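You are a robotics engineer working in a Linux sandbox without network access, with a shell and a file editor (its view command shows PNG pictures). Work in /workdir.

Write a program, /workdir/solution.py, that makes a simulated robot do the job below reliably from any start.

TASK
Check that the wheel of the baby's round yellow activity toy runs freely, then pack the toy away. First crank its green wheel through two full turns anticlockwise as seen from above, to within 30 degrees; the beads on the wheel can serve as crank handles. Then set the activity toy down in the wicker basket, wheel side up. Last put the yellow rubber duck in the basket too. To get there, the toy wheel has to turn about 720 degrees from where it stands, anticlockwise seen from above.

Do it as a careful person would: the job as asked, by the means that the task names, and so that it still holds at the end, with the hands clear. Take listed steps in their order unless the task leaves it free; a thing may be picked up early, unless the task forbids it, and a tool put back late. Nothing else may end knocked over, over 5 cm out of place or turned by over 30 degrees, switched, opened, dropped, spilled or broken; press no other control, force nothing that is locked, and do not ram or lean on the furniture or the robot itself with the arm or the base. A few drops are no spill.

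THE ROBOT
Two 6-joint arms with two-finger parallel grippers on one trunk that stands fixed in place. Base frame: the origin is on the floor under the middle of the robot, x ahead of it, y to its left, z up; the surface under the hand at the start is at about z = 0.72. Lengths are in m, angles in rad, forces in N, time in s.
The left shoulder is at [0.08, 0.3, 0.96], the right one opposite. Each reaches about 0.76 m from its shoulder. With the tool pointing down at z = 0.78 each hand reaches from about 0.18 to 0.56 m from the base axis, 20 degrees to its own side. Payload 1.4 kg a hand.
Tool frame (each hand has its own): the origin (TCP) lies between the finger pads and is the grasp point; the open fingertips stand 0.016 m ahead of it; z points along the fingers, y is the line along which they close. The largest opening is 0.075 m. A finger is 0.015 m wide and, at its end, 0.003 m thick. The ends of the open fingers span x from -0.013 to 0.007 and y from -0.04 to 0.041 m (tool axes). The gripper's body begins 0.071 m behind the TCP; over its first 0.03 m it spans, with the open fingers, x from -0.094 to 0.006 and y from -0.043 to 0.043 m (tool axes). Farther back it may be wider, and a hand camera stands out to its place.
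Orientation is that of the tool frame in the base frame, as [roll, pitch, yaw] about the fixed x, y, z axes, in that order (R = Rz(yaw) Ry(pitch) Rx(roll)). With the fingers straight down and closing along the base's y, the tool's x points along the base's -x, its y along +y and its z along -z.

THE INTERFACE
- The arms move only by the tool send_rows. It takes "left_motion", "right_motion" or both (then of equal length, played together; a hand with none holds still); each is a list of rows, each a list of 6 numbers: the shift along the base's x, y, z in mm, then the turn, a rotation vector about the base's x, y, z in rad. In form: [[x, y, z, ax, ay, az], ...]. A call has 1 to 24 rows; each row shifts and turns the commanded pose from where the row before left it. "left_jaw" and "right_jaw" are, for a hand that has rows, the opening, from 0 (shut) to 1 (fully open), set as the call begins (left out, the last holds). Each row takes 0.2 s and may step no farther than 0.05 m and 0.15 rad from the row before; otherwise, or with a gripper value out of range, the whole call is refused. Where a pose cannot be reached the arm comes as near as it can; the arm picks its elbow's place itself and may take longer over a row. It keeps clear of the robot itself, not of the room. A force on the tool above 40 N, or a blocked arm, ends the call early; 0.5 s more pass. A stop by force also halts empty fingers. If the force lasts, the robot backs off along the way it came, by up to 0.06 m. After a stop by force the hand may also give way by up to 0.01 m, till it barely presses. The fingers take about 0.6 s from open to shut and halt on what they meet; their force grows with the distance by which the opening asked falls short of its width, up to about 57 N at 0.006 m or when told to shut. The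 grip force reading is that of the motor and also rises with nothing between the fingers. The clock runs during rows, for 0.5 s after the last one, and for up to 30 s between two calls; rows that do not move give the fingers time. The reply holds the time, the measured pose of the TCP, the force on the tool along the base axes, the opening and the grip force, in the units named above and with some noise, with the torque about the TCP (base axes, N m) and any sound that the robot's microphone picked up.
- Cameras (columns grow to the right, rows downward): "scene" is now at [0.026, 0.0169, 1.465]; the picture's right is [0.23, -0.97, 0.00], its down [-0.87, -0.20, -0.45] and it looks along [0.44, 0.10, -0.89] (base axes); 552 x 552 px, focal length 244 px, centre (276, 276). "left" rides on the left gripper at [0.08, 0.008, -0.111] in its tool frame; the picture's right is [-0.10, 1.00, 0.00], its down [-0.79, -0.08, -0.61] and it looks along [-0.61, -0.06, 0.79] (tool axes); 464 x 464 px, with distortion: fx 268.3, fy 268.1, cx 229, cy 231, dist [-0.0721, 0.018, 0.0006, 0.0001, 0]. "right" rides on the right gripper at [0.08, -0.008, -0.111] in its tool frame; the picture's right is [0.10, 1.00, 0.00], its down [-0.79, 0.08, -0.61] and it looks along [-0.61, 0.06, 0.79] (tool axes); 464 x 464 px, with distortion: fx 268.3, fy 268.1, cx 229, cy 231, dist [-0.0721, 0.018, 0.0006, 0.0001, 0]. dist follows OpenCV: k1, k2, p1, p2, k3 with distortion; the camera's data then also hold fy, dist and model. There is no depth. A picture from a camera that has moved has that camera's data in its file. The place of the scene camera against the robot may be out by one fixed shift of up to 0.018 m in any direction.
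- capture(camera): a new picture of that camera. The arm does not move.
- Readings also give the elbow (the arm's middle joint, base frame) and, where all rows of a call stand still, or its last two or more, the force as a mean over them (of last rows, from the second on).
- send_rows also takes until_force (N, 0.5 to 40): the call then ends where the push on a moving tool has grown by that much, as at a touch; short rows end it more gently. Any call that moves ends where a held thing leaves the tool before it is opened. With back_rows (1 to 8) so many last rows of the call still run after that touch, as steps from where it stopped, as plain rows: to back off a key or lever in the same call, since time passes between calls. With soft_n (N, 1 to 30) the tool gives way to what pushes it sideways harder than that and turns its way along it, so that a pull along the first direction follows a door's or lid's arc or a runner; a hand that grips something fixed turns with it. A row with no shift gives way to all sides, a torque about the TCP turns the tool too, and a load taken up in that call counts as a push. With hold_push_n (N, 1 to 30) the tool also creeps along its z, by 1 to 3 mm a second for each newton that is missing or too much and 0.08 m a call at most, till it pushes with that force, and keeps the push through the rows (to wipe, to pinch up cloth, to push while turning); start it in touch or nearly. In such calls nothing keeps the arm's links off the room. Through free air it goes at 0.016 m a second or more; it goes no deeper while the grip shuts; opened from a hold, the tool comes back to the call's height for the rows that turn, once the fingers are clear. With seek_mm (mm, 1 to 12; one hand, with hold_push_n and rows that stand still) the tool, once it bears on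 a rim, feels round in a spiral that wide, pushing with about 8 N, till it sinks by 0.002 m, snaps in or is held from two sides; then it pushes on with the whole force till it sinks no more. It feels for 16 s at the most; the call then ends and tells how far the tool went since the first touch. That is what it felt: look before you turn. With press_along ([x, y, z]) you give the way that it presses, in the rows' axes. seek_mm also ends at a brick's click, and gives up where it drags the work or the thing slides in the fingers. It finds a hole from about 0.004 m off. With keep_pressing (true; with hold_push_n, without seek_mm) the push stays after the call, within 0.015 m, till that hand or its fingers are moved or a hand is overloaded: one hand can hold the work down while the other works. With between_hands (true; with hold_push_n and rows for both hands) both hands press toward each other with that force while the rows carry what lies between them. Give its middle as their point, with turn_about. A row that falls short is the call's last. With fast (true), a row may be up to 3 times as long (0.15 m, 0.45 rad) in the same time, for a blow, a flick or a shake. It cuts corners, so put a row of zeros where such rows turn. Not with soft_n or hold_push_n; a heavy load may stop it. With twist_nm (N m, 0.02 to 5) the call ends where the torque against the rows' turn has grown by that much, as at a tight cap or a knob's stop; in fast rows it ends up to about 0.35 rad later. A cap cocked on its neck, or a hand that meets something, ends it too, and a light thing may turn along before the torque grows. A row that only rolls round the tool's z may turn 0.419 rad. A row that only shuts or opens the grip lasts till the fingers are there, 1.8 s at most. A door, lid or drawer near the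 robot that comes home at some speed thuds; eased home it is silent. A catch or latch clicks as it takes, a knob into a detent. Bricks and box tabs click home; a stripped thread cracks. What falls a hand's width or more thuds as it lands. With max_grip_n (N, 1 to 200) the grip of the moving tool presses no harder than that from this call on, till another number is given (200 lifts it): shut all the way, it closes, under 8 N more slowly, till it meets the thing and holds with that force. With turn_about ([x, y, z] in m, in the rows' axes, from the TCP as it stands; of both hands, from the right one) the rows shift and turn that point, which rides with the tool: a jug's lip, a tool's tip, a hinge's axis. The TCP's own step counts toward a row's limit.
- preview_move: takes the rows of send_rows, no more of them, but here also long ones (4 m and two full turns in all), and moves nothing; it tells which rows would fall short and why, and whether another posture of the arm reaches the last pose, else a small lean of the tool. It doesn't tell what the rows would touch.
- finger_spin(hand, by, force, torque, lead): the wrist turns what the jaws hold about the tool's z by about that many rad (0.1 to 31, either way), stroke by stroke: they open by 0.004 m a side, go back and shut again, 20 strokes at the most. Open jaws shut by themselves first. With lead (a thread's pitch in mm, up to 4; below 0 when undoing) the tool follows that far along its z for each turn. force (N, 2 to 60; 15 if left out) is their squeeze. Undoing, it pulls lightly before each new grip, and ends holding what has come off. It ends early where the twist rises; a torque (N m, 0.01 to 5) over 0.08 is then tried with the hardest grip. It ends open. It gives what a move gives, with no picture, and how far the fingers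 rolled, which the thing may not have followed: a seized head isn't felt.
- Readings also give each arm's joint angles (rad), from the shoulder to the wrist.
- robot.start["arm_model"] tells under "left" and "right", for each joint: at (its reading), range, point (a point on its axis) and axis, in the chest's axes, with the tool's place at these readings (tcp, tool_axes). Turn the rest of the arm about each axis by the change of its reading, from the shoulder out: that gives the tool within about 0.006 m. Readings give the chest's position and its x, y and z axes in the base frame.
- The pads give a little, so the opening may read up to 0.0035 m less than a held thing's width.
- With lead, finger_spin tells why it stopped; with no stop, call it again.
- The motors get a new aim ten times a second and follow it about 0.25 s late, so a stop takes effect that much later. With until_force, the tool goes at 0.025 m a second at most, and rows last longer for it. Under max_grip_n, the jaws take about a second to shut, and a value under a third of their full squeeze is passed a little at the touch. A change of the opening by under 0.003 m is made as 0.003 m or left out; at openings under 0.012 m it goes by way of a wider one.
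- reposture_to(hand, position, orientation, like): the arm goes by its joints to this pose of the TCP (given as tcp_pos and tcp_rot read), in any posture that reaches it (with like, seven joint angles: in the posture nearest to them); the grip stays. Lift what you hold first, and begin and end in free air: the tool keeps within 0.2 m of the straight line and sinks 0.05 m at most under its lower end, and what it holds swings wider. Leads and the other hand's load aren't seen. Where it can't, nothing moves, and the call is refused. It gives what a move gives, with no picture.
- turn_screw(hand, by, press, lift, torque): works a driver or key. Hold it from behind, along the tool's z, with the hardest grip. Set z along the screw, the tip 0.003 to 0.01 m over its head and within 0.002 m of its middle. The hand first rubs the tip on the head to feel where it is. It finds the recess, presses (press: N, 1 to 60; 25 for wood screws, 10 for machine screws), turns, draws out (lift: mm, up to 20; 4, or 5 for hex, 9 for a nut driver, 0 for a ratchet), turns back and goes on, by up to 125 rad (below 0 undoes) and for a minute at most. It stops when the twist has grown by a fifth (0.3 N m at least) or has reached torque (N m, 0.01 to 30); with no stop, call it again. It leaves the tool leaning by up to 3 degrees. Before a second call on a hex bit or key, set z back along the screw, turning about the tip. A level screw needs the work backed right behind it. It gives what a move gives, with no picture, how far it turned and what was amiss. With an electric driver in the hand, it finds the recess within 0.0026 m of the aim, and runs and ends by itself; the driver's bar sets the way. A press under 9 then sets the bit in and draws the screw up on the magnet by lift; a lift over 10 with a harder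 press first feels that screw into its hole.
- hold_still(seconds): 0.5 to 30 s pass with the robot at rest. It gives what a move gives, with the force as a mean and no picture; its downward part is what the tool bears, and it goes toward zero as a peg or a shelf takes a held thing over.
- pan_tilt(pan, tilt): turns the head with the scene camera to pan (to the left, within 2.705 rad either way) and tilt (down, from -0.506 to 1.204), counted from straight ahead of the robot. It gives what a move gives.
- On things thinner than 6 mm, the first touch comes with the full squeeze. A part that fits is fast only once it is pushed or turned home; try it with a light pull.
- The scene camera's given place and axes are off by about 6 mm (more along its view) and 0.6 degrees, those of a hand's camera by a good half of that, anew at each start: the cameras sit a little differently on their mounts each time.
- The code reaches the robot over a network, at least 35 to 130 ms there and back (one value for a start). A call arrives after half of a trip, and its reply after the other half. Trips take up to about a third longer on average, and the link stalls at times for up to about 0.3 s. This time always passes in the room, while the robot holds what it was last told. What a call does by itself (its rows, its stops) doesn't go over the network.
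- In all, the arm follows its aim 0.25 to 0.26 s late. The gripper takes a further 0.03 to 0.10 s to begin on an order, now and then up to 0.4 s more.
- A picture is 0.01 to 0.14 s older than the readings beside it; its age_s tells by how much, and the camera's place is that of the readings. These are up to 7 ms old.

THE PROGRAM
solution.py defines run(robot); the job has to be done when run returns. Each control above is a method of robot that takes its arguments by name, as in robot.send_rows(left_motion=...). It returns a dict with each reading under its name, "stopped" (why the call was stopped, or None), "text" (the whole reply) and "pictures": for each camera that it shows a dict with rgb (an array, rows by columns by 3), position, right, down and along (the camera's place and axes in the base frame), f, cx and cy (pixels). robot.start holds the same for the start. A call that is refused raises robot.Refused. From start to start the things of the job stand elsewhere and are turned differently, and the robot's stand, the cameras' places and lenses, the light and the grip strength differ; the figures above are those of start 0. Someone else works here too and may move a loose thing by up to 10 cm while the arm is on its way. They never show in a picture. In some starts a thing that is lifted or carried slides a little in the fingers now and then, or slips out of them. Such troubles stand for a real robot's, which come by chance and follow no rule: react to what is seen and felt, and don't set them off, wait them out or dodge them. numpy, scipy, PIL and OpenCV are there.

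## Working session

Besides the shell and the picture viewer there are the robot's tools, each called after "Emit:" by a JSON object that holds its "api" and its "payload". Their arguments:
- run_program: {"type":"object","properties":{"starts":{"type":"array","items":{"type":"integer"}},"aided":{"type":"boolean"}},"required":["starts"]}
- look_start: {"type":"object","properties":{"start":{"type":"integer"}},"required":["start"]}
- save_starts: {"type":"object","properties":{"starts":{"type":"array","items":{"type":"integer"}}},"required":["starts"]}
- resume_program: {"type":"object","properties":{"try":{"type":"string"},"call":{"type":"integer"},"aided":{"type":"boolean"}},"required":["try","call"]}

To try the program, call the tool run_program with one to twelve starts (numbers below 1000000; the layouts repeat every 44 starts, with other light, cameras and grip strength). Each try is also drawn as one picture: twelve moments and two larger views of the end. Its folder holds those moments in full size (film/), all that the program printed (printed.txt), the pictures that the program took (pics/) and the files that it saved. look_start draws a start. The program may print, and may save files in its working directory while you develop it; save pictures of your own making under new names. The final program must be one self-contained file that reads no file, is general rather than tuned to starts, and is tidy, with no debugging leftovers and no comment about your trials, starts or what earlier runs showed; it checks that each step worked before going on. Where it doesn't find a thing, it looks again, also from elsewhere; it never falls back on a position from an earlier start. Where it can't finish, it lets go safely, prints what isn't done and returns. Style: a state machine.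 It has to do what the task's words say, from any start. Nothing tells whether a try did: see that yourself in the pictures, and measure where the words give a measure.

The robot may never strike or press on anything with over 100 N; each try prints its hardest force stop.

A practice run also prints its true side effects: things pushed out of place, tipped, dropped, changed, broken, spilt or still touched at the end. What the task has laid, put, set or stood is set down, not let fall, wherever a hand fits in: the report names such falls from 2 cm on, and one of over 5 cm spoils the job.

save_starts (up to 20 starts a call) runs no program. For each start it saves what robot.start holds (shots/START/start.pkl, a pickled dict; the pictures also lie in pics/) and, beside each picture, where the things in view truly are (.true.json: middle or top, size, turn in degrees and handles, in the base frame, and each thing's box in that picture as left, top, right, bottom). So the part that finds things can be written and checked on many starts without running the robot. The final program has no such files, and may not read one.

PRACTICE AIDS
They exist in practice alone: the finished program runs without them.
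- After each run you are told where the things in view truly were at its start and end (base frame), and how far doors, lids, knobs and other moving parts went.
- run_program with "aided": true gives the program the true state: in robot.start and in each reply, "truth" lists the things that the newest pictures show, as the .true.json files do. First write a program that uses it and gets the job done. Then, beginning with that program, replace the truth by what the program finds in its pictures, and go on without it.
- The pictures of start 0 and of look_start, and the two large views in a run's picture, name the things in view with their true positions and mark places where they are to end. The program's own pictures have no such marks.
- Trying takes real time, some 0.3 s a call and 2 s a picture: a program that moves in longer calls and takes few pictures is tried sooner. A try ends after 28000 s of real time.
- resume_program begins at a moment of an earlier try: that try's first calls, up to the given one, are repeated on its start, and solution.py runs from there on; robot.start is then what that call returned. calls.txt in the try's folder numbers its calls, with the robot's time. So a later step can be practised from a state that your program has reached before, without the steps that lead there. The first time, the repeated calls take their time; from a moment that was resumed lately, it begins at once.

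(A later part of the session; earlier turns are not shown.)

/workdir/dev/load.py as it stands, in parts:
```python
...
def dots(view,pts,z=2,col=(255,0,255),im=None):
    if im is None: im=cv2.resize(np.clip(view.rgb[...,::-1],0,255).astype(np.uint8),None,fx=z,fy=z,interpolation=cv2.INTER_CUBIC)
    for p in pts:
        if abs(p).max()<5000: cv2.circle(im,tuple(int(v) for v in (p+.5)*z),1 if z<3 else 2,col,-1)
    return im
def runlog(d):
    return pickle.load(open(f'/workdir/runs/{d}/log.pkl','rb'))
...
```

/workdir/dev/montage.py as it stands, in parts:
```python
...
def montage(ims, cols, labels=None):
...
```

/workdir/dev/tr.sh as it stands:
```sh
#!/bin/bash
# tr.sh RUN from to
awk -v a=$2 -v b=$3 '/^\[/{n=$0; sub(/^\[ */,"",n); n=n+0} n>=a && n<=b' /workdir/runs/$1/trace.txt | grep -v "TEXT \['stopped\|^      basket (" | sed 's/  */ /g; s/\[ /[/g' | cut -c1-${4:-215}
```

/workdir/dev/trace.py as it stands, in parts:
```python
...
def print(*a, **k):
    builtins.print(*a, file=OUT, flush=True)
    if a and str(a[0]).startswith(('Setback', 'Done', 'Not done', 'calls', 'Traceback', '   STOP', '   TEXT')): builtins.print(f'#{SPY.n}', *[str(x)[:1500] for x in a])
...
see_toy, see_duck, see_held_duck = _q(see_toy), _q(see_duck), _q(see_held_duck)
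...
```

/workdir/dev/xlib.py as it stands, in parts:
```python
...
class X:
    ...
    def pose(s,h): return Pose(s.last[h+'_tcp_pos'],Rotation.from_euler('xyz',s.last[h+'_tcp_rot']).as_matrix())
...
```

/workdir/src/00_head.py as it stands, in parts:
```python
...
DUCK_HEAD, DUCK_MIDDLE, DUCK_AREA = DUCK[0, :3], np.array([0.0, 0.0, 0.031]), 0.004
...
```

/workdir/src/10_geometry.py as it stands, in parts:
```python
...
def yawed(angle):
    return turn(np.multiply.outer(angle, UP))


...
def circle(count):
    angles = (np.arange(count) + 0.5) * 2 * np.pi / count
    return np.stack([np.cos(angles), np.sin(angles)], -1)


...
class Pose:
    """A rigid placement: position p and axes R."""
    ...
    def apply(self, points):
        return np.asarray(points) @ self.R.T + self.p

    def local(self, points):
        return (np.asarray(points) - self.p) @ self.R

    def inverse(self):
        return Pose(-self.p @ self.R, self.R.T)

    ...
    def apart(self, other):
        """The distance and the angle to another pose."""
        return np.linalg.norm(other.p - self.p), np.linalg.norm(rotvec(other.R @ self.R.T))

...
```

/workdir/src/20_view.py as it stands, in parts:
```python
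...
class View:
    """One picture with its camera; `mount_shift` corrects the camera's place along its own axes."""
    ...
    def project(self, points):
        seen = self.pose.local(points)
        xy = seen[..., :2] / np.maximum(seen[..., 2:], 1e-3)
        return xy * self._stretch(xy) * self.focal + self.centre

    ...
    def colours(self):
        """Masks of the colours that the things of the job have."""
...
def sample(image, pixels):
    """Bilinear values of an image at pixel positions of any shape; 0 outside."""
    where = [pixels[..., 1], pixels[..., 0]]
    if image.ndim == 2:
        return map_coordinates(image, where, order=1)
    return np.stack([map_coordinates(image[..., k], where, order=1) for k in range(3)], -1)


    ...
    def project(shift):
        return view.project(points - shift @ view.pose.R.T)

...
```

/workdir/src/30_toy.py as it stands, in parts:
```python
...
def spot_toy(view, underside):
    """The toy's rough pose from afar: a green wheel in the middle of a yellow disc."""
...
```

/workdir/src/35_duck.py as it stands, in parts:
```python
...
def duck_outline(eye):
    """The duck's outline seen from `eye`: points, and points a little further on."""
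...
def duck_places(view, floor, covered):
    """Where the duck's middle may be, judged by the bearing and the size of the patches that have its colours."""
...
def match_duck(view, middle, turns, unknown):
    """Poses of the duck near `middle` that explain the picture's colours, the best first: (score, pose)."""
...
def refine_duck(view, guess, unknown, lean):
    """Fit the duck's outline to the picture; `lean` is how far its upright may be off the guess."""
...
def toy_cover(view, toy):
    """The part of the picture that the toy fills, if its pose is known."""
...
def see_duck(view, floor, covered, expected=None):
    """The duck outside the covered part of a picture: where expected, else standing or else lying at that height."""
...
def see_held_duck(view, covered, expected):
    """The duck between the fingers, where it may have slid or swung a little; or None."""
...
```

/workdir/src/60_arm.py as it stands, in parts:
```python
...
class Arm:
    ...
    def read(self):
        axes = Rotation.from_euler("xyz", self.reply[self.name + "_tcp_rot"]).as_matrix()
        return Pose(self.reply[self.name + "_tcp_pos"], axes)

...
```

```bash
cd /workdir && dev/tr.sh 012_start51 170 260 | head -70; echo; dev/tr.sh 012_start54 190 215
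```

```text
[170 192.6] carry_to_basket
 #173 toy q 0.54 at [0.437 0.228 0.892] yaw 2 lean 1.5 in tool [-0.6 -0.1 13. ] turned 711.7 skew [0.9 -4.1] gap 0.056 ([0.437, 0.227, 0.897], 2.0, 1, 711.4)
 basket by head (array([0.388, 0.228, 0.718]), 1.5, 0.57)
 lowered: miss [2. -0.3 -7.5] trail [-1.4 -0.4 13.5] z [127.8 104.6 82.3 58.1 33.7 21.8 17.8 13.9 10.7 6.1 3. -1.5 -3.4 -3.6 -4. -4.4] Fz [1.0, 1.1, -0.2, -0.3, 0.9, -0.5, 0.7, 2.3, -0.3, -0.6, 0.0, 0.3, 0.7, 4.4, 5
[190 212.0] release
 #194 toy q 0.74 at [0.441 0.228 0.737] yaw 4 lean 0.0 in tool [-1.5 1. 74.9] miss [-19. -4.6 58. ] turned 710.4 skew [0.6 -4.6] gap 0.071 ([0.441, 0.228, 0.745], 3.0, 0, 710.3)
[194 215.4] survey
 basket by head (array([0.389, 0.227, 0.719]), 1.4, 0.76)
[197 220.4] decide
 plan left rubber duck cost 23.5 yaw -31 tilt 56 stroke 0 stop True
[197 220.4] approach
Setback: the left arm did not get where it was sent
[200 231.3] recover
[200 231.3] survey
Setback: the left arm did not get where it was sent
[203 238.3] recover
[203 238.3] survey
 basket by head (array([0.389, 0.227, 0.719]), 1.5, 0.78)
[206 239.3] decide
 plan left rubber duck cost 23.5 yaw -31 tilt 56 stroke 0 stop True
[206 239.3] approach
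Setback: the left arm did not get where it was sent
[209 249.9] recover
[209 249.9] survey
Setback: the left arm did not get where it was sent
[212 257.0] recover
[212 257.0] survey
 basket by head (array([0.389, 0.227, 0.719]), 1.5, 0.77)
[215 258.0] decide
 plan left rubber duck cost 23.5 yaw -31 tilt 56 stroke 0 stop True
[215 258.0] approach
Setback: the left arm did not get where it was sent
[218 268.6] recover
[218 268.6] survey
Setback: the left arm did not get where it was sent
[221 275.6] recover
[221 275.6] survey
 basket by head (array([0.389, 0.227, 0.719]), 1.4, 0.79)
[224 276.7] decide
 plan left rubber duck cost 23.5 yaw -31 tilt 56 stroke 0 stop True
[224 276.7] approach
Setback: the left arm did not get where it was sent
[227 287.2] recover
[227 287.2] survey
Setback: the left arm did not get where it was sent
[230 294.3] recover
[230 294.3] survey
 basket by head (array([0.399, 0.23 , 0.723]), 0.1, 0.84)
[233 295.3] decide
 plan left rubber duck cost 26.7 yaw -31 tilt 56 stroke 0 stop True
[233 295.3] approach
Setback: the left arm did not get where it was sent
[236 305.7] recover
[236 305.7] survey
Setback: the left arm did not get where it was sent
[239 313.0] recover
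[239 313.0] survey
 basket by head (array([0.399, 0.23 , 0.723]), 0.1, 0.85)
[240 313.0] decide
 plan right rubber duck cost 5.7 yaw -2 tilt 16 stroke 0 stop True
[240 313.0] approach
 #245 duck q 0.91 at [0.584 -0.27 0.752] yaw 3 lean 0.0 in tool [-10.7 4.4 75.1] miss [-26.8 -4.8 67.2] gap 0.068 ([0.58, -0.268, 0.758], 2.0, 0, '')
[245 321.8] grip
 #248 duck q 0.98 at [0.583 -0.268 0.753] yaw 3 lean 0.0 in tool [-0.7 1.6 26.4] miss [-3.4 -1.5 23.4] gap 0.068 ([0.58, -0.268, 0.758], 2.0, 0, '')
 #252 duck q 0.98 at [0.584 -0.268 0.753] yaw 3 lean 0.0 in tool [-3.7 0.1 8.8] miss [-1.3 -0.1 5.6] gap 0.068 ([0.58, -0.268, 0.758], 2.0, 0, '')
 #259 duck q 0.99 at [0.583 -0.269 0.754] yaw 2 lean 0.0 in tool [-3.8 0. 2.2] miss [0.4 -0. -0.8] gap 0.068 ([0.58, -0.267, 0.758], 2.0, 0, '')
[260 333.4] lift
 #262 duck q 0.99 at [0.581 -0.269 0.795] yaw 2 lean 2.8 in tool [-4. 0.1 2.5] gap 0.0422 ([0.578, -0.267, 0.798], 3.0, 0, '')

[195 213.0] lift
 #197 toy q 0.64 at [0.389 -0.082 0.764] yaw 162 lean 2.2 in tool [0.2 -0.1 13. ] turned 723.0 skew [1.4 -0.4] gap 0.0556 ([0.39, -0.083, 0.76], 160.0, 2, 723.0)
[197 214.7] carry_to_basket
 #201 toy q 0.63 at [0.453 0.28 0.893] yaw 158 lean 1.8 in tool [0. -0.1 12.9] turned 718.5 skew [1.4 -0.4] gap 0.0556 ([0.453, 0.277, 0.893], 155.0, 1, 718.2)
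 basket by head (array([0.412, 0.304, 0.72 ]), 149.2, 0.73)
 STOP stopped in row 2 (left hand): the held thing left the tool; the commanded pose is now the measured one
 TEXT ['heard: click', 'stopped in row 2 (left hand): the held thing left the tool; the commanded pose is now the measured one']
Setback: the left arm stopped in row 2 (left hand): the held thing left the tool; the commanded pose is now the measured one
[204 224.9] recover
[206 226.8] survey
 basket by head (array([0.412, 0.304, 0.722]), 149.5, 0.92)
[209 232.2] decide
[209 232.2] search
 #212 toy q 0.87 at [0.461 0.29 0.744] yaw 156 lean 0.0 in tool [-88.5 3.8 218. ] miss [-91.4 1.2 202.3] turned 719.7 skew [0.1 -1.6] gap 0.0678 ([0.46, 0.284, 0.745], 154.0, 0, 719.1)
[212 237.1] decide
 plan right rubber duck cost 9.3 yaw 4 tilt 24 stroke 0 stop True
[212 237.1] approach
 #219 duck q 0.82 at [0.657 -0.223 0.758] yaw -163 lean 0.0 in tool [3.3 12.8 63.6] miss [-16.6 -15.6 57.9] gap 0.0678 ([0.654, -0.227, 0.758], -158.0, 0, '')
```

```bash
cd /workdir && grep -n "^      basket (" runs/012_start51/trace.txt | cut -c1-130; grep -n "^      basket (" runs/012_start53/trace.txt | cut -c1-130 | head -8; dev/tr.sh 012_start53 130 150; ls runs/012_start51/pics | head -80 | tr '\n' ' '
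```

```text
3:      basket (array([0.4  , 0.224]), 1.5) toy None duck None shift None [array([0., 0., 0.]), array([0., 0., 0.])]
6:      basket (array([0.389, 0.227]), 1.6) toy None duck None shift [-0.011  0.003  0.001] [array([ 0.481, -4.768,  0.   ]), arra
9:      basket (array([0.389, 0.227]), 1.6) toy [ 0.389 -0.05   0.72 ] duck [0.736 0.185 0.72 ] shift [-0.011  0.003  0.001] [arra
66:      basket (array([0.389, 0.227]), 1.6) toy [ 0.416 -0.051  0.723] duck [0.736 0.185 0.72 ] shift [-0.011  0.003  0.001] [arr
89:      basket (array([0.389, 0.227]), 1.6) toy [0.441 0.228 0.72 ] duck [0.736 0.185 0.72 ] shift [-0.011  0.003  0.001] [array(
100:      basket (array([0.389, 0.227]), 1.6) toy [0.441 0.228 0.72 ] duck [0.736 0.185 0.72 ] shift [-0.011  0.003  0.001] [array
111:      basket (array([0.389, 0.227]), 1.6) toy [0.441 0.228 0.72 ] duck [0.736 0.185 0.72 ] shift [-0.011  0.003  0.001] [array
122:      basket (array([0.389, 0.227]), 1.6) toy [0.441 0.228 0.72 ] duck [0.736 0.185 0.72 ] shift [-0.011  0.003  0.001] [array
133:      basket (array([0.399, 0.23 ]), 0.1) toy [0.451 0.229 0.72 ] duck [0.736 0.185 0.72 ] shift [-0.011  0.003  0.001] [array
144:      basket (array([0.399, 0.23 ]), 0.1) toy [0.451 0.229 0.72 ] duck [ 0.578 -0.278  0.72 ] shift [-0.011  0.003  0.001] [ar
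162:      basket (array([0.399, 0.23 ]), 0.1) toy [0.451 0.229 0.72 ] duck [ 0.372 -0.053  0.722] shift [-0.011  0.003  0.001] [ar
180:      basket (array([0.399, 0.23 ]), 0.1) toy [0.451 0.229 0.72 ] duck [ 0.399 -0.037  0.72 ] shift [-0.011  0.003  0.001] [ar
203:      basket (array([0.399, 0.23 ]), 0.1) toy [0.451 0.229 0.72 ] duck [0.316 0.181 0.726] shift [-0.011  0.003  0.001] [array
211:      basket (array([0.399, 0.23 ]), 0.1) toy [0.452 0.233 0.726] duck [0.315 0.184 0.72 ] shift [-0.011  0.003  0.001] [array
3:      basket (array([ 0.495, -0.055]), 136.2) toy None duck None shift None [array([0., 0., 0.]), array([0., 0., 0.])]
6:      basket (array([ 0.489, -0.065]), 138.3) toy None duck None shift [-0.01  -0.006 -0.012] [array([0., 0., 0.]), array([0.321
9:      basket (array([ 0.484, -0.061]), 136.1) toy [ 0.28  -0.279  0.72 ] duck [ 0.678 -0.419  0.72 ] shift [-0.01  -0.006 -0.012
52:      basket (array([ 0.484, -0.061]), 136.1) toy [ 0.274 -0.291  0.72 ] duck [ 0.678 -0.419  0.72 ] shift [-0.01  -0.006 -0.01
71:      basket (array([ 0.484, -0.061]), 136.1) toy [ 0.451 -0.025  0.729] duck [ 0.678 -0.419  0.72 ] shift [-0.01  -0.006 -0.01
81:      basket (array([ 0.484, -0.061]), 136.1) toy [ 0.451 -0.025  0.729] duck [ 0.678 -0.418  0.72 ] shift [-0.01  -0.006 -0.01
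91:      basket (array([ 0.484, -0.061]), 136.1) toy [ 0.451 -0.025  0.729] duck [ 0.679 -0.419  0.72 ] shift [-0.01  -0.006 -0.01
101:      basket (array([ 0.484, -0.061]), 136.1) toy [ 0.451 -0.025  0.729] duck [ 0.679 -0.419  0.72 ] shift [-0.01  -0.006 -0.0
[133 166.7] survey
 basket by head (array([0.484, -0.061, 0.72 ]), 136.2, 0.7)
[137 174.1] decide
 plan right rubber duck cost 10.7 yaw -10 tilt 32 stroke 0 stop False
[137 174.1] approach
 #142 rubber duck NOT SEEN ([0.172, -0.528, 0.758], -112.0, 0, '')
 #143 rubber duck NOT SEEN ([0.172, -0.528, 0.758], -112.0, 0, '')
Setback: the rubber duck is not in view
[143 184.8] recover
[143 184.8] survey
 basket by head (array([0.485, -0.061, 0.72 ]), 136.1, 0.69)
[146 190.8] decide
 plan right rubber duck cost 10.7 yaw -10 tilt 32 stroke 0 stop False
[146 190.8] approach
 #151 rubber duck NOT SEEN ([0.172, -0.528, 0.758], -112.0, 0, '')
 #152 rubber duck NOT SEEN ([0.172, -0.528, 0.758], -112.0, 0, '')
Setback: the rubber duck is not in view
000_left.json 000_left.png 000_right.json 000_right.png 000_scene.json 000_scene.png 006_scene.json 006_scene.png 009_scene.json 009_scene.png 010_left.json 010_left.png 013_scene.json 013_scene.png 019_right.json 019_right.png 024_right.json 024_right.png 029_right.json 029_right.png 032_right.json 032_right.png 038_right.json 038_right.png 047_right.json 047_right.png 054_right.json 054_right.png 057_right.json 057_right.png 062_right.json 062_right.png 065_right.json 065_right.png 074_right.json 074_right.png 081_right.json 081_right.png 084_right.json 084_right.png 089_right.json 089_right.png 093_right.json 093_right.png 103_right.json 103_right.png 110_right.json 110_right.png 113_right.json 113_right.png 119_right.json 119_right.png 126_right.json 126_right.png 134_right.json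 134_right.png 140_right.json 140_right.png 143_right.json 143_right.png 145_right.json 145_right.png 148_right.json 148_right.png 155_right.json 155_right.png 159_scene.json 159_scene.png 166_left.json 166_left.png 171_left.json 171_left.png 174_left.json 174_left.png 183_left.json 183_left.png 192_left.json 192_left.png 195_left.json 195_left.png 
```

```bash
cd /workdir && cat dev/montage.py; python3 - <<'EOF'
import cv2,glob,numpy as np
a=cv2.imread('runs/012_start51/pics/013_scene.png'); b=cv2.imread(sorted(glob.glob('runs/012_start53/pics/*_scene.png'))[3])
f=[x for x in sorted(glob.glob('runs/012_start53/pics/*_right.png')) if int(x.split('/')[-1][:3])>140][0]; c=cv2.resize(cv2.imread(f),(552,552))
cv2.imwrite('view/a.png',np.hstack([a,b,c]))
EOF
```

```text
import sys, cv2, numpy as np
def montage(ims, cols, labels=None):
    h=max(i.shape[0] for i in ims); w=max(i.shape[1] for i in ims)
    rows=(len(ims)+cols-1)//cols
    M=np.zeros((rows*h,cols*w,3),np.uint8)
    for k,i in enumerate(ims):
        i=i.copy()
        if labels: cv2.putText(i,str(labels[k]),(4,16),0,0.55,(0,0,0),3); cv2.putText(i,str(labels[k]),(4,16),0,0.55,(255,255,255),1)
        M[(k//cols)*h:(k//cols)*h+i.shape[0],(k%cols)*w:(k%cols)*w+i.shape[1]]=i
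    return M
```

View /workdir/view/a.png

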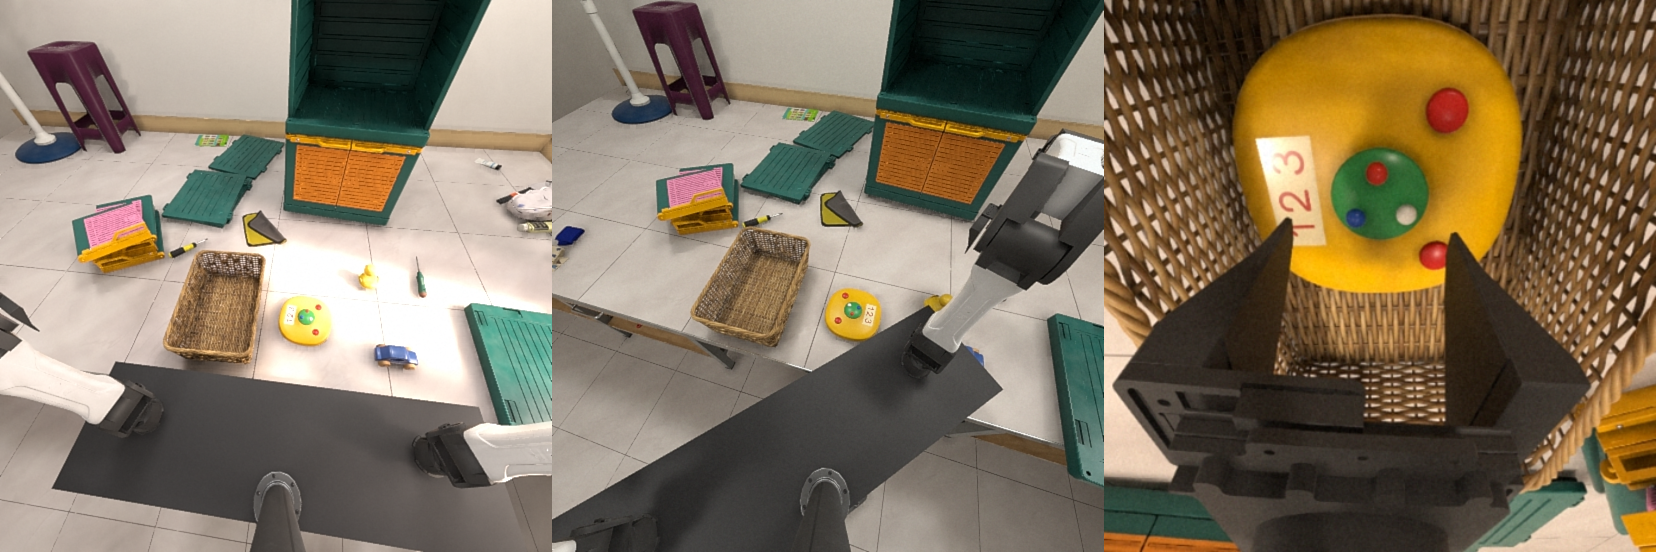

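```bash
cd /workdir && cat > dev/t_cloth.py <<'EOF'
exec(open('/workdir/dev/load.py').read())
def scenes():
    for d in sorted(os.listdir('/workdir/runs')):
        if d<'009' or not os.path.exists(f'/workdir/runs/{d}/log.pkl'): continue
        start,log,V=runlog(d); S=[(n,l[2]) for n,l in enumerate(log) if l[0]=='capture' and l[1]['camera']=='scene']
        n,r=S[2]; T={t['name']:t for x in [start]+[s[1] for s in S[:3]] for t in x.get('truth',[]) if 'top' not in t}
        yield d,r['pictures']['scene'],T
if not os.path.exists('dev/scenes.pkl') or 'new' in sys.argv: pickle.dump(list(scenes()),open('dev/scenes.pkl','wb'))
for d,p,T in pickle.load(open('dev/scenes.pkl','rb')):
    v=View(p); t=spot_toy(v,.72); cov=toy_cover(v,t and t.pose); unknown=np.maximum(cov,v.colours['dark']); out=[]
    for place in duck_places(v,.72,cov)[:5]:
        fits=[(s,refine_duck(v,pose,unknown,.03)) for s,pose in match_duck(v,place,yawed(np.radians(np.arange(0,360,15))),unknown)[:8] if s>.3]
        fits=[(f.quality,s,f) for s,f in fits if f]
        if not fits: continue
        q,s,f=max(fits,key=lambda x:x[0]); c=v.project(f.pose.apply(DUCK_MIDDLE)); sz=v.focal[0]/np.linalg.norm(f.pose.p-v.pose.p)
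        ins=sample(v.balanced,c+sz*np.r_[.008*circle(8),.016*circle(12),.024*circle(12)]); ring=sample(v.balanced,c+sz*.07*circle(24))
        real='rubber duck' in T and np.linalg.norm(f.pose.p[:2]-T['rubber duck']['centre'][:2])<.05
        out.append('%s q%.2f s%.2f rel %.2f'%('DUCK' if real else 'false',q,s,np.percentile(ins[:,0],75)/np.percentile(ring[:,0],75)))
    print(d,' | '.join(out))
EOF
python3 dev/t_cloth.py
```

```text
009_start12 false q0.32 s0.38 rel 1.10 | DUCK q0.94 s0.68 rel 1.13 | false q0.66 s0.40 rel 0.79
009_start14 DUCK q0.97 s0.65 rel 0.89 | false q0.66 s0.45 rel 0.79
009_start18 false q0.32 s0.35 rel 0.93 | DUCK q0.97 s0.59 rel 1.03 | false q0.73 s0.45 rel 0.83
009_start4 DUCK q0.97 s0.68 rel 1.01 | false q0.74 s0.42 rel 0.80
010_start2 DUCK q0.96 s0.70 rel 1.02 | false q0.76 s0.43 rel 0.81 | false q0.36 s0.31 rel 0.66
010_start3 DUCK q0.97 s0.66 rel 1.13 | false q0.67 s0.42 rel 0.78
010_start4 DUCK q0.97 s0.71 rel 1.01 | false q0.74 s0.42 rel 0.80
010_start5 false q0.58 s0.30 rel 0.98 | false q0.70 s0.49 rel 0.80 | DUCK q0.96 s0.51 rel 1.05
010_start6 DUCK q0.82 s0.57 rel 1.01 | false q0.67 s0.47 rel 0.81
010_start8 DUCK q0.99 s0.62 rel 0.92 | false q0.67 s0.38 rel 0.79
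011_start0 DUCK q0.95 s0.66 rel 1.10 | false q0.69 s0.45 rel 0.79 | false q0.49 s0.30 rel 1.12
011_start10 DUCK q0.84 s0.65 rel 0.95 | false q0.67 s0.43 rel 0.85
011_start11 false q0.69 s0.39 rel 0.79 | DUCK q0.76 s0.63 rel 0.89
011_start13 false q0.43 s0.30 rel 1.13 | DUCK q1.00 s0.69 rel 0.94 | false q0.73 s0.37 rel 0.80
011_start15 DUCK q0.95 s0.65 rel 1.08 | false q0.69 s0.37 rel 0.80
011_start17 false q0.37 s0.35 rel 0.98 | DUCK q1.00 s0.68 rel 0.94 | false q0.71 s0.35 rel 0.80
011_start19 false q0.47 s0.37 rel 0.96 | DUCK q0.95 s0.66 rel 1.02 | false q0.67 s0.37 rel 0.79
012_start44 false q0.46 s0.37 rel 0.95 | DUCK q0.96 s0.68 rel 1.08 | false q0.66 s0.41 rel 0.79
012_start45 DUCK q0.95 s0.65 rel 1.04 | false q0.65 s0.38 rel 0.80
012_start46 DUCK q0.96 s0.62 rel 1.09 | false q0.75 s0.39 rel 0.77
012_start47 DUCK q0.98 s0.63 rel 0.95 | false q0.69 s0.49 rel 0.99
012_start48 DUCK q0.97 s0.65 rel 1.06 | false q0.75 s0.34 rel 0.78
012_start49 DUCK q0.96 s0.61 rel 1.08 | false q0.71 s0.40 rel 0.78
012_start50 DUCK q0.92 s0.68 rel 1.00 | false q0.68 s0.46 rel 0.82
012_start51 false q0.68 s0.52 rel 0.88 | DUCK q0.69 s0.33 rel 1.00
012_start52 DUCK q0.90 s0.62 rel 0.84 | false q0.71 s0.39 rel 0.77
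012_start53 DUCK q0.53 s0.34 rel 0.88 | false q0.67 s0.44 rel 0.78
012_start54 DUCK q0.90 s0.66 rel 0.94 | false q0.60 s0.43 rel 0.82
012_start55 false q0.35 s0.38 rel 0.98 | DUCK q0.92 s0.61 rel 0.88 | false q0.64 s0.49 rel 0.85 | false q0.48 s0.34 rel 1.07
```

```bash
cd /workdir && python3 - <<'EOF'
exec(open('/workdir/dev/load.py').read())
start,log,V=runlog('012_start51')
for n in range(196,204):
    name,k,r=log[n]
    print(n+1,name,[ (a,len(b)) for a,b in k.items() if a.endswith('motion')], r.get('left_tcp_pos'),r.get('left_tcp_rot'),r.get('left_joint angles'),r.get('left_elbow'),r.get('left_ft_force'))
    if 'left_motion' in k: print('    sum',np.sum(k['left_motion'],0))
print(start['arm_model']['left'])
EOF
sed -n 200,225p runs/012_start51/calls.txt; ls runs/012_start51/film
```

```text
197 capture [] None None None None None
198 preview_move [('left_motion', 16)] None None None None None
    sum [ 516.0656 -322.9775 -182.8061    0.2066   -0.9842   -1.7786]
199 send_rows [('left_motion', 24)] [0.6603, 0.2631, 0.9888] [-3.06, 0.906, 2.588] [-0.056, 0.866, 0.0, 0.754, 0.75, 1.03, -0.424] [0.281, 0.3121, 1.1311] [-11.7, -0.8, -1.9]
    sum [ 505.4068 -291.0026   -5.6339    0.208    -0.9864   -1.7043]
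200 send_rows [('left_motion', 7)] [0.6785, 0.2338, 0.854] [-3.084, 0.939, 2.517] [-0.009, 0.984, 0.0, 1.094, 0.255, 1.019, -0.422] [0.3001, 0.3019, 1.1059] [-13.9, -0.3, 12.8]
    sum [  10.6588  -31.9749 -177.1722   -0.0018    0.0027   -0.0746]
201 preview_move [('left_motion', 15)] None None None None None
    sum [-520.5274  317.9919  139.566    -0.2359    1.0088    1.7556]
202 send_rows [('left_motion', 24)] [0.2612, 0.5695, 0.9492] [-3.0, 0.086, -2.331] [-0.983, 0.361, 0.0, 1.515, 1.206, 1.417, -0.175] [0.1229, 0.3939, 1.2071] [1.9, 0.7, 0.5]
    sum [-412.4733  341.008   139.4707   -0.1264    0.824     1.3752]
203 send_rows [('left_motion', 5)] [0.1562, 0.5463, 0.9501] [-3.095, -0.108, -1.951] [-1.222, 0.246, 0.0, 1.693, 1.312, 1.527, -0.03] [0.0891, 0.379, 1.2161] [-1.9, -1.5, -2.0]
    sum [-108.0541  -23.0161    0.0954   -0.1096    0.1842    0.3808]
204 preview_move [('left_motion', 2)] None None None None None
    sum [ 1.7726  5.4919 43.466   0.0384  0.0241  0.0055]
{'at': [0.00506, 0.45553, 0.0, 1.59593, 1.09275, 1.57848, -0.00436], 'range': [[-2.58309, 3.01942], [-1.53589, 2.05949], [0.0, 0.0], [0.03491, 3.05433], [-1.53589, 1.53589], [0.03491, 3.10669], [-2.05949, 2.05949]], 'point': [[0.06, 0.3, -0.0409], [0.08, 0.2999, 0.0], [0.08, 0.2999, 0.0], [0.1961, 0.2993, 0.2371], [0.4411, 0.298, 0.177], [0.4804, 0.2979, 0.1029], [0.4408, 0.2983, 0.0677]], 'axis': [[0.0, 0.0, -1.0], [0.0051, 1.0, 0.0], [0.0, 0.0, 0.0], [0.0051, 1.0, 0.0], [0.0051, 1.0, 0.0], [1.0, -0.0051, -0.0025], [0.0025, -0.0078, 1.0]], 'slides': [False, False, False, False, False, False, False], 'tcp': [0.3965, 0.2998, -0.0631], 'tool_axes': [[-1.0, 0.0095, 0.0026], [0.0095, 0.9999, 0.0077], [-0.0025, 0.0078, -1.0]]}
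200 231.3 s send_rows
201 231.4 s preview_move
202 236.7 s send_rows
203 238.3 s send_rows
204 238.4 s preview_move
205 239.3 s send_rows
206 239.4 s capture
207 242.6 s preview_move
208 247.9 s send_rows
209 249.9 s send_rows
210 250.0 s preview_move
211 255.4 s send_rows
212 257.0 s send_rows
213 257.1 s preview_move
214 258.0 s send_rows
215 258.1 s capture
216 261.2 s preview_move
217 266.6 s send_rows
218 268.6 s send_rows
219 268.7 s preview_move
220 274.0 s send_rows
221 275.6 s send_rows
222 275.7 s preview_move
223 276.7 s send_rows
224 276.7 s capture
225 279.9 s preview_move
00_0s.png
01_30s.png
02_71s.png
03_105s.png
04_150s.png
05_198s.png
06_237s.png
07_293s.png
08_355s.png
09_424s.png
10_471s.png
11_493s.png
```

```bash
cd /workdir && cat dev/t_dv.py dev/t_duckall.py; python3 dev/t_dv.py 012_start45:386,390,403,407 012_start48:381 011_start15:448
```

```text
exec(open('/workdir/dev/load.py').read())
ims=[]
for spec in sys.argv[1:]:
    d,ns=spec.split(':'); ns=[int(n) for n in ns.split(',')]
    for w in views(d):
        if w['n'] in ns and w['name']=='rubber duck':
            v=w['v']; im=dots(v,[],1)
            if w['before']:
                pts,_=duck_outline(w['before'].local(v.pose.p)); im=dots(v,v.project(w['before'].apply(pts)),1,im=im)
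            m=np.zeros_like(im); m[v.colours['wicker']>0]=(60,90,140); m[v.colours['yellow']>0]=(0,255,255); m[v.colours['beak']>0]=(0,0,255); m[v.colours['dark']>0]=(80,80,80)
            ims.append(np.vstack([im,m]))
cv2.imwrite('/workdir/view/dv.png',np.hstack(ims))
exec(open('/workdir/dev/load.py').read())
cache='/tmp/duckviews.pkl'
runs=sorted(d.split('/')[-2] for d in glob.glob('/workdir/runs/*/log.pkl') if d.split('/')[-2]>='006')
if os.path.exists(cache): W=pickle.load(open(cache,'rb'))
else: W={}
for d in runs:
    if d in W: continue
    try: start,log,V=runlog(d)
    except Exception: continue
    W[d]=[]
    for w in views(d,(start,log,V)):
        if w['name']=='rubber duck' and 'rubber duck' in w['truth']:
            k=w['n']-1
            while not (log[k][0]=='capture' and log[k][1]['camera']!='scene'): k-=1
            W[d].append((w['n'],log[k][2]['pictures'][log[k][1]['camera']],w['v'].pose.p,w['v'].pose.R,w['before'] and (w['before'].p,w['before'].R),w['held'],w['toy'] and (w['toy'].p,w['toy'].R),w['truth']['rubber duck']))
pickle.dump(W,open(cache,'wb'))
if len(sys.argv)>1: exec(open(sys.argv[1]).read())
Q=[]
for d in W:
    for n,pic,p,R,before,held,toy,T in W[d]:
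        v=View(pic); v.pose=Pose(p,R); cov=toy_cover(v,toy and Pose(*toy)); fl=T['centre'][2]-0.038
        out=[]
        for exp in (before and Pose(*before),None):
            s=see_held_duck(v,cov,Pose(*before)) if held else see_duck(v,fl,cov,exp)
            if s is None: out.append((0,99,99,0)); continue
            c=s.pose.apply([0.0015,0,0.038]); out.append((s.quality,1000*np.linalg.norm(c-T['centre']),abs(np.degrees(wrap(s.pose.yaw-np.radians(T['yaw'])))),np.degrees(s.pose.lean)))
        Q.append(out); kind='held' if held else 'basket' if 0.762<T['centre'][2] else 'table'
        if any(o[0]<0.65 or o[1]>14 or o[2]>14 for o in out): print(d,n,kind,'tilt',T.get('tilt'),' | '.join('q%.2f %4.1fmm %3.0fdeg lean %2.0f'%o for o in out))
Q=np.array(Q); print(len(Q),'mean q',Q[:,:,0].mean(0),'median err',np.median(Q[:,:,1:3],0).ravel(),'missed',(Q[:,:,0]==0).sum(0))
```

View /workdir/view/dv.png

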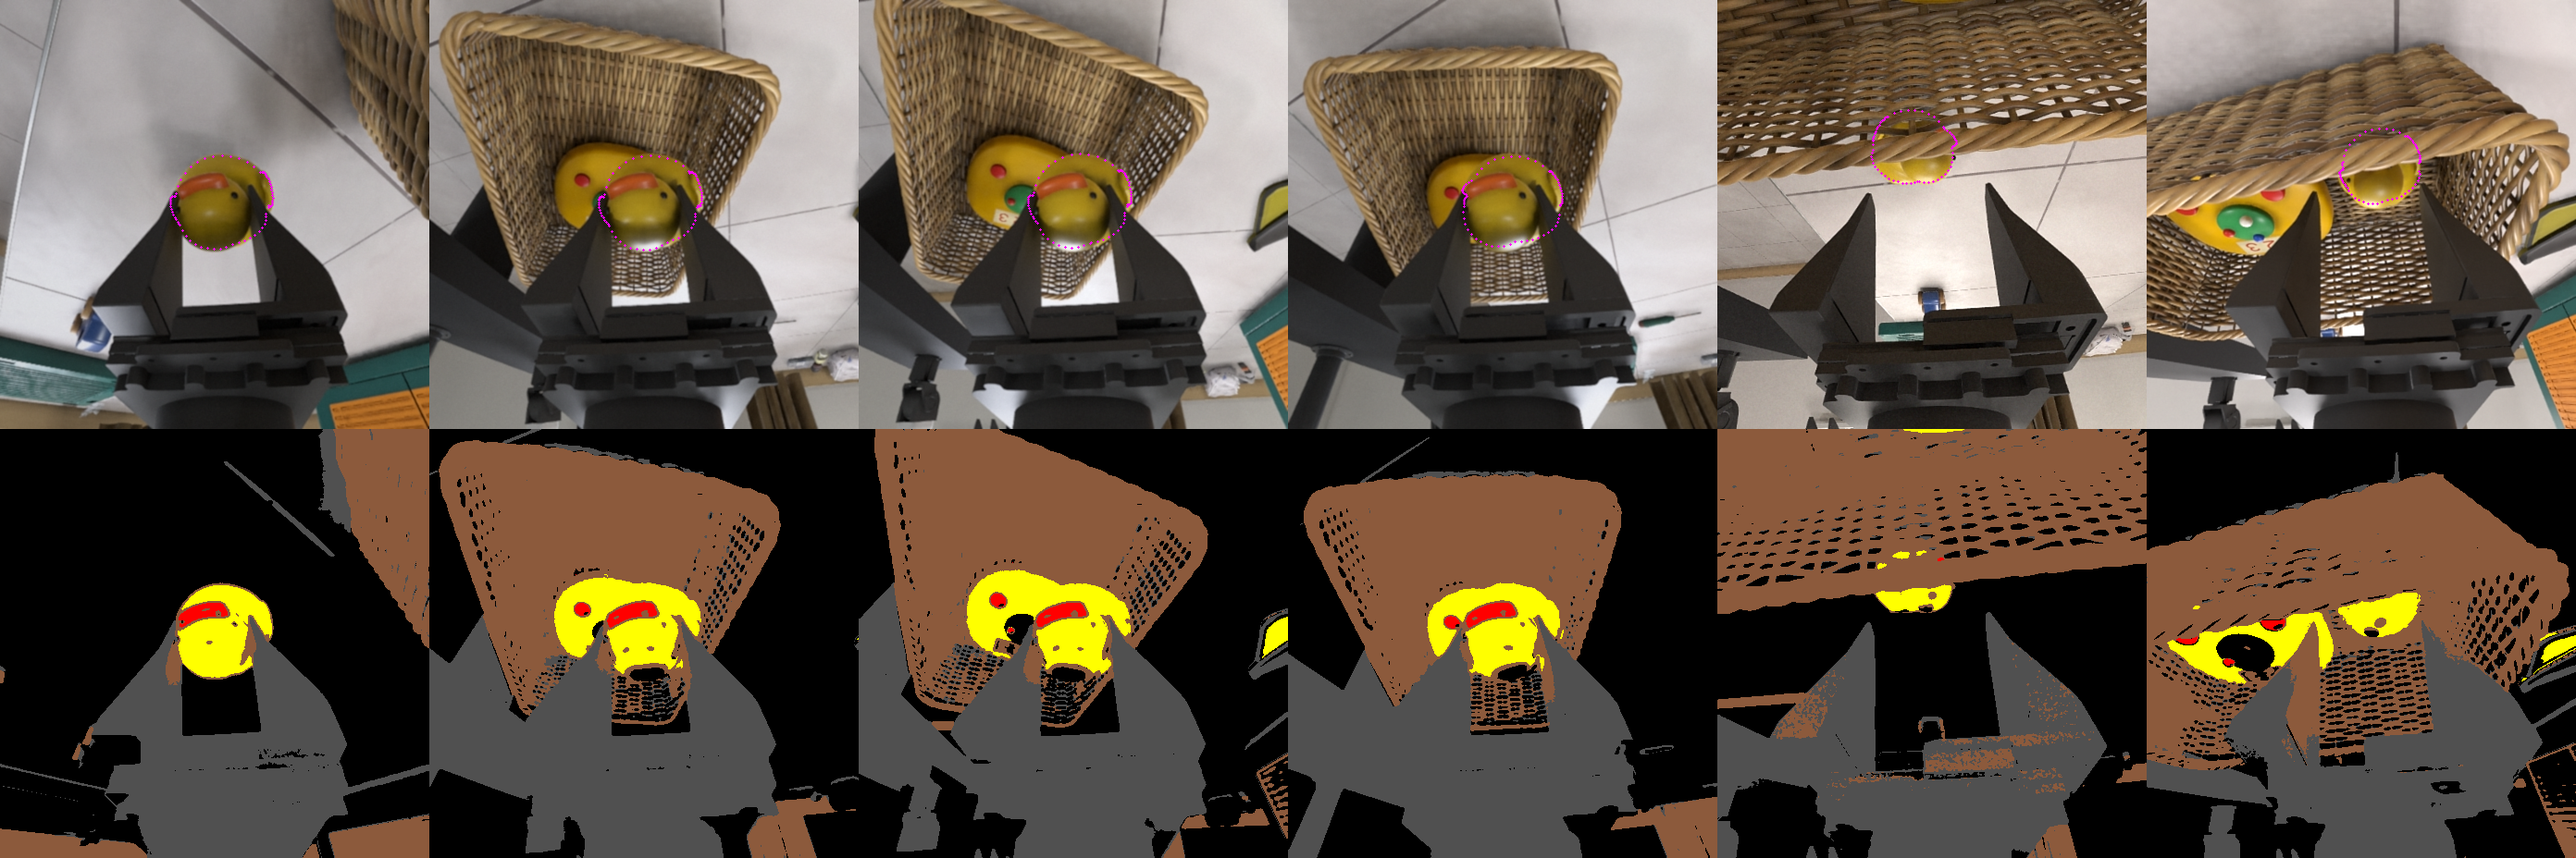

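```bash
cd /workdir && cat > dev/t_held.py <<'EOF'
exec(open('/workdir/dev/t_duckall.py').read().split('if len(sys.argv)')[0])
rows=[]
for d in W:
    first=None
    for n,pic,p,R,before,held,toy,T in W[d]:
        if not held: first=None; continue
        v=View(pic); v.pose=Pose(p,R); cov=toy_cover(v,toy and Pose(*toy))
        if first is None: first=v.pose.inverse()*Pose(*before)
        prior=v.pose*first; s=see_held_duck(v,cov,prior)
        if s: rows.append((s.quality,1000*np.linalg.norm(s.pose.apply(DUCK_HEAD)-prior.apply(DUCK_HEAD)),np.degrees(s.pose.apart(prior)[1]),np.degrees(s.pose.lean),np.degrees(prior.lean),T.get('tilt'),T['centre'][2]>.86,d,n))
for lo in np.arange(.55,1,.05):
    R=[r for r in rows if lo<=r[0]<lo+.05]
    print('%.2f'%lo,' '.join('%.0f/%.0f%s'%(r[1],r[2],'B' if r[6] else '') for r in R))
print('lean err fit',np.percentile([abs(r[3]-r[5]) for r in rows],[50,90,100]),'prior',np.percentile([abs(r[4]-r[5]) for r in rows],[50,90,100]))
print([(r[7],r[8],round(r[3]),round(r[4]),r[5]) for r in rows if abs(r[4]-r[5])>4])
EOF
python3 dev/t_held.py
```

```text
0.55 4/8 12/19B 14/9 10/9B 4/3B 3/6B 2/3
0.60 3/2B 9/12B 5/7B 2/4 1/2B 7/13B 4/2B 22/11B
0.65 5/4B 4/4B 3/3B 7/6B 3/6 7/6B 4/3B 5/5 8/14B 17/22B 2/6B 12/4
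0.70 4/2 4/2 8/2B 8/4B 1/6B 2/7B 2/7B 5/5 3/7B 7/4B 4/2 4/2 3/3B 1/1 2/1 3/5B 2/4B 1/1 1/2B 8/9B 2/4B 2/6 5/8B 1/2 1/4 6/6B 1/1 2/2 5/6B 13/14B 3/7B
0.75 4/2 1/10B 6/11 13/12 3/3 3/2 12/7B 4/6B 2/4B 4/6B 4/3B 3/3 14/20B 2/9B 1/2 1/1 7/16B 2/3B 2/5B 1/2 1/2 1/5 23/9B
0.80 9/5 4/2 4/2B 4/2 7/2B 4/2 2/6 4/1 1/2 4/3 1/1 4/4 0/2 1/3 1/2 1/2 2/1
0.85 4/2 6/4 3/2 5/1 2/4 3/3 4/1 5/3 3/1 3/1 2/3 2/3 4/4 2/2 1/1 1/2 8/9 2/3
0.90 3/3B 6/2 4/2 5/8 3/3 3/2 4/1 5/1 3/4 0/2 3/3 0/1 1/1 1/3 2/3 2/3 1/2 1/5B 6/2 8/10
0.95 4/2 4/2 4/2 0/2 2/2 1/2 2/4 6/1 1/3 1/3 18/4
lean err fit [ 1.3391  5.688  18.8266] prior [0.4159 1.1543 4.2969]
[('012_start55', 274, 4, 7, 3)]
```

```bash
cd /workdir && dev/tr.sh 012_start47 295 320; python3 - <<'EOF'
exec(open('/workdir/dev/load.py').read())
for d in sorted(os.listdir('runs')):
    if d<'009': continue
    start,log,V=runlog(d)
    for n,(name,k,r) in enumerate(log):
        if r.get('stopped'):
            h='left' if 'left' in r['stopped'][:25] else 'right'
            nxt=[x[2].get(h+'_finger_gap') for x in log[n+1:n+4]]
            print(d,n+1,r['stopped'][:20],'gap',r[h+'_finger_gap'],r[h+'_finger_force'],nxt,'z %.3f'%r[h+'_tcp_pos'][2])
EOF
```

```text
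[302 352.9] lift
 STOP stopped in row 6 (left hand): the held thing left the tool; the commanded pose is now the measured one
Setback: the left arm stopped in row 6 (left hand): the held thing left the tool; the commanded pose is now the measured one
[303 355.7] recover
 STOP stopped in row 1 (left hand): the held thing left the tool; the commanded pose is now the measured one
Setback: the left arm stopped in row 1 (left hand): the held thing left the tool; the commanded pose is now the measured one
[304 356.3] recover
[307 360.0] survey
 basket by head (array([0.445, 0.288, 0.721]), -2.6, 0.82)
[311 367.4] decide
 plan left activity toy cost 3.7 yaw 36 tilt 8 stroke 0 stop False
[311 367.4] approach
 #317 toy q 0.90 at [0.398 -0.057 0.741] yaw 86 lean 0.0 in tool [5.3 -2.6 80.6] miss [-3.6 4.1 67.6] turned 715.6 skew [-1.3 1.5] gap 0.0708 ([0.398, -0.05, 0.737], 88.0, 0, 715.4)
[317 378.0] grip
 #320 toy q 0.81 at [0.397 -0.058 0.741] yaw 86 lean 0.0 in tool [-0.2 -1.5 37.6] miss [-2.3 1.9 24.3] turned 715.5 skew [-1.3 1.4] gap 0.0708 ([0.398, -0.05, 0.737], 88.0, 0, 715.4)
 #326 toy q 0.74 at [0.397 -0.058 0.741] yaw 86 lean 0.0 in tool [-0.7 -0. 18.7] miss [-0.6 0.1 5.6] turned 715.7 skew [-1.3 1.5] gap 0.0708 ([0.398, -0.05, 0.737], 88.0, 0, 715.4)
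 #334 toy q 0.72 at [0.398 -0.057 0.741] yaw 86 lean 0.0 in tool [-1.8 0.7 12.6] miss [-0.8 -0.6 -0.6] turned 715.8 skew [-1.3 1.6] gap 0.0708 ([0.398, -0.05, 0.737], 88.0, 0, 715.4)
009_start4 39 stopped in row 4 (ri gap 0.0 45.6 [0.0, 0.0679, 0.0679] z 0.801
009_start4 320 stopped in row 24 (l gap 0.0 42.1 [0.0, 0.0676, None] z 1.028
010_start2 199 stopped in row 7 (ri gap 0.0 7.2 [0.0, 0.0679, 0.0679] z 0.807
010_start4 41 stopped in row 7 (ri gap 0.0 42.3 [0.0, 0.0679, 0.0679] z 0.802
010_start4 279 stopped in row 6 (ri gap 0.0 45.2 [0.0, 0.0676, 0.0676] z 0.802
010_start6 139 stopped in row 4 (ri gap 0.0 38.5 [0.0, 0.0679, 0.0679] z 0.800
011_start13 240 stopped in row 5 (ri gap 0.0225 0.0 [None, 0.0, 0.0683] z 0.860
011_start15 276 stopped in row 9 (le gap 0.0 42.6 [0.0, 0.0679, None] z 0.930
011_start15 306 stopped in row 6 (le gap 0.0 39.1 [0.0, 0.0676, 0.0676] z 0.810
012_start44 474 stopped in row 6 (le gap 0.0005 0.0 [0.0005, 0.0681, 0.0681] z 0.816
012_start46 199 stopped in row 5 (le gap 0.0 40.8 [0.0, 0.0684, None] z 0.883
012_start46 225 stopped in row 6 (le gap 0.0 40.8 [0.0, 0.0677, 0.0677] z 0.793
012_start47 303 stopped in row 6 (le gap 0.0 41.1 [0.0, 0.0, 0.0678] z 0.807
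012_start47 304 stopped in row 1 (le gap 0.0 40.6 [0.0, 0.0678, 0.0678] z 0.807
012_start47 396 stopped in row 5 (ri gap 0.0096 0.1 [0.0, 0.0681, 0.0681] z 0.801
012_start48 46 stopped in row 11 (r gap 0.0 45.1 [0.0, 0.068, 0.068] z 0.801
012_start48 262 stopped in row 7 (ri gap 0.0 45.4 [0.0, 0.0677, 0.0677] z 0.798
012_start51 310 stopped in row 5 (le gap 0.0 0.0 [0.0, 0.0674, None] z 0.883
012_start54 164 stopped in row 5 (ri gap 0.0 27.7 [0.0, 0.0678, 0.0678] z 0.799
012_start54 204 stopped in row 2 (le gap 0.0 42.4 [0.0, 0.0678, None] z 0.882
```

```bash
cd /workdir && cat > dev/t_false.py <<'EOF'
exec(open('/workdir/dev/load.py').read())
# hand views from high up: false duck sightings
if not os.path.exists('dev/high.pkl') or 'new' in sys.argv:
    H=[]
    for d in sorted(os.listdir('runs')):
        if d<'009': continue
        start,log,V=runlog(d); T={}
        for n,r in enumerate([start]+[l[2] for l in log]):
            T.update({t['name']:t for t in r.get('truth',[]) or [] if 'top' not in t})
            for c,p in (r.get('pictures') or {}).items():
                if c!='scene' and p['position'][2]>0.98: H.append((d,n,c,p,dict(T)))
    pickle.dump(H,open('dev/high.pkl','wb'))
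H=pickle.load(open('dev/high.pkl','rb')); print(len(H)); ims=[]
for d,n,c,p,T in H:
    v=View(p); t=see_toy(v,.72) or spot_toy(v,.72); cov=toy_cover(v,t and t.pose)
    if 'rubber duck' in T:
        D=np.array(T['rubber duck']['centre'])
        if v.pose.local(D)[2]>0.05: cv2.circle(cov,tuple(int(x) for x in v.project(D)),int(268*.075/v.pose.local(D)[2]),1,-1)
    s=see_duck(v,.72,cov)
    if s:
        print(d,n,c,'q%.2f'%s.quality,s.pose.p,round(np.degrees(s.pose.lean)),bool(t))
        pts,_=duck_outline(s.pose.local(v.pose.p)); ims.append((s.quality,dots(v,v.project(s.pose.apply(pts)),1)))
ims.sort(key=lambda x:-x[0])
if ims: cv2.imwrite('view/a.png',montage([i for _,i in ims[:8]],4,['%.2f'%q for q,_ in ims[:8]]))
EOF
time python3 dev/t_false.py
```

```text
189
009_start14 9 right q0.73 [0.8566 0.0212 0.7912] 129 False
009_start14 191 right q0.64 [0.8966 0.076  0.7214] 1 True
011_start15 429 left q0.57 [0.8048 0.1407 0.7172] 1 True
012_start44 9 left q0.80 [ 0.5152 -0.0789  0.7438] 70 False
012_start47 9 left q0.64 [ 0.4687 -0.1022  0.727 ] 1 False
012_start48 0 right q0.66 [ 0.5512 -0.2396  0.7312] 0 False
012_start48 0 left q0.54 [0.6806 0.577  0.6983] 0 False
012_start51 0 left q0.54 [0.5835 0.5929 0.702 ] 2 False
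012_start51 382 left q0.51 [0.7014 0.2088 0.7197] 0 True
012_start54 9 left q0.59 [ 0.4271 -0.0428  0.7349] 1 False
real	1m25.317s
user	1m25.259s
sys	0m0.440s
```

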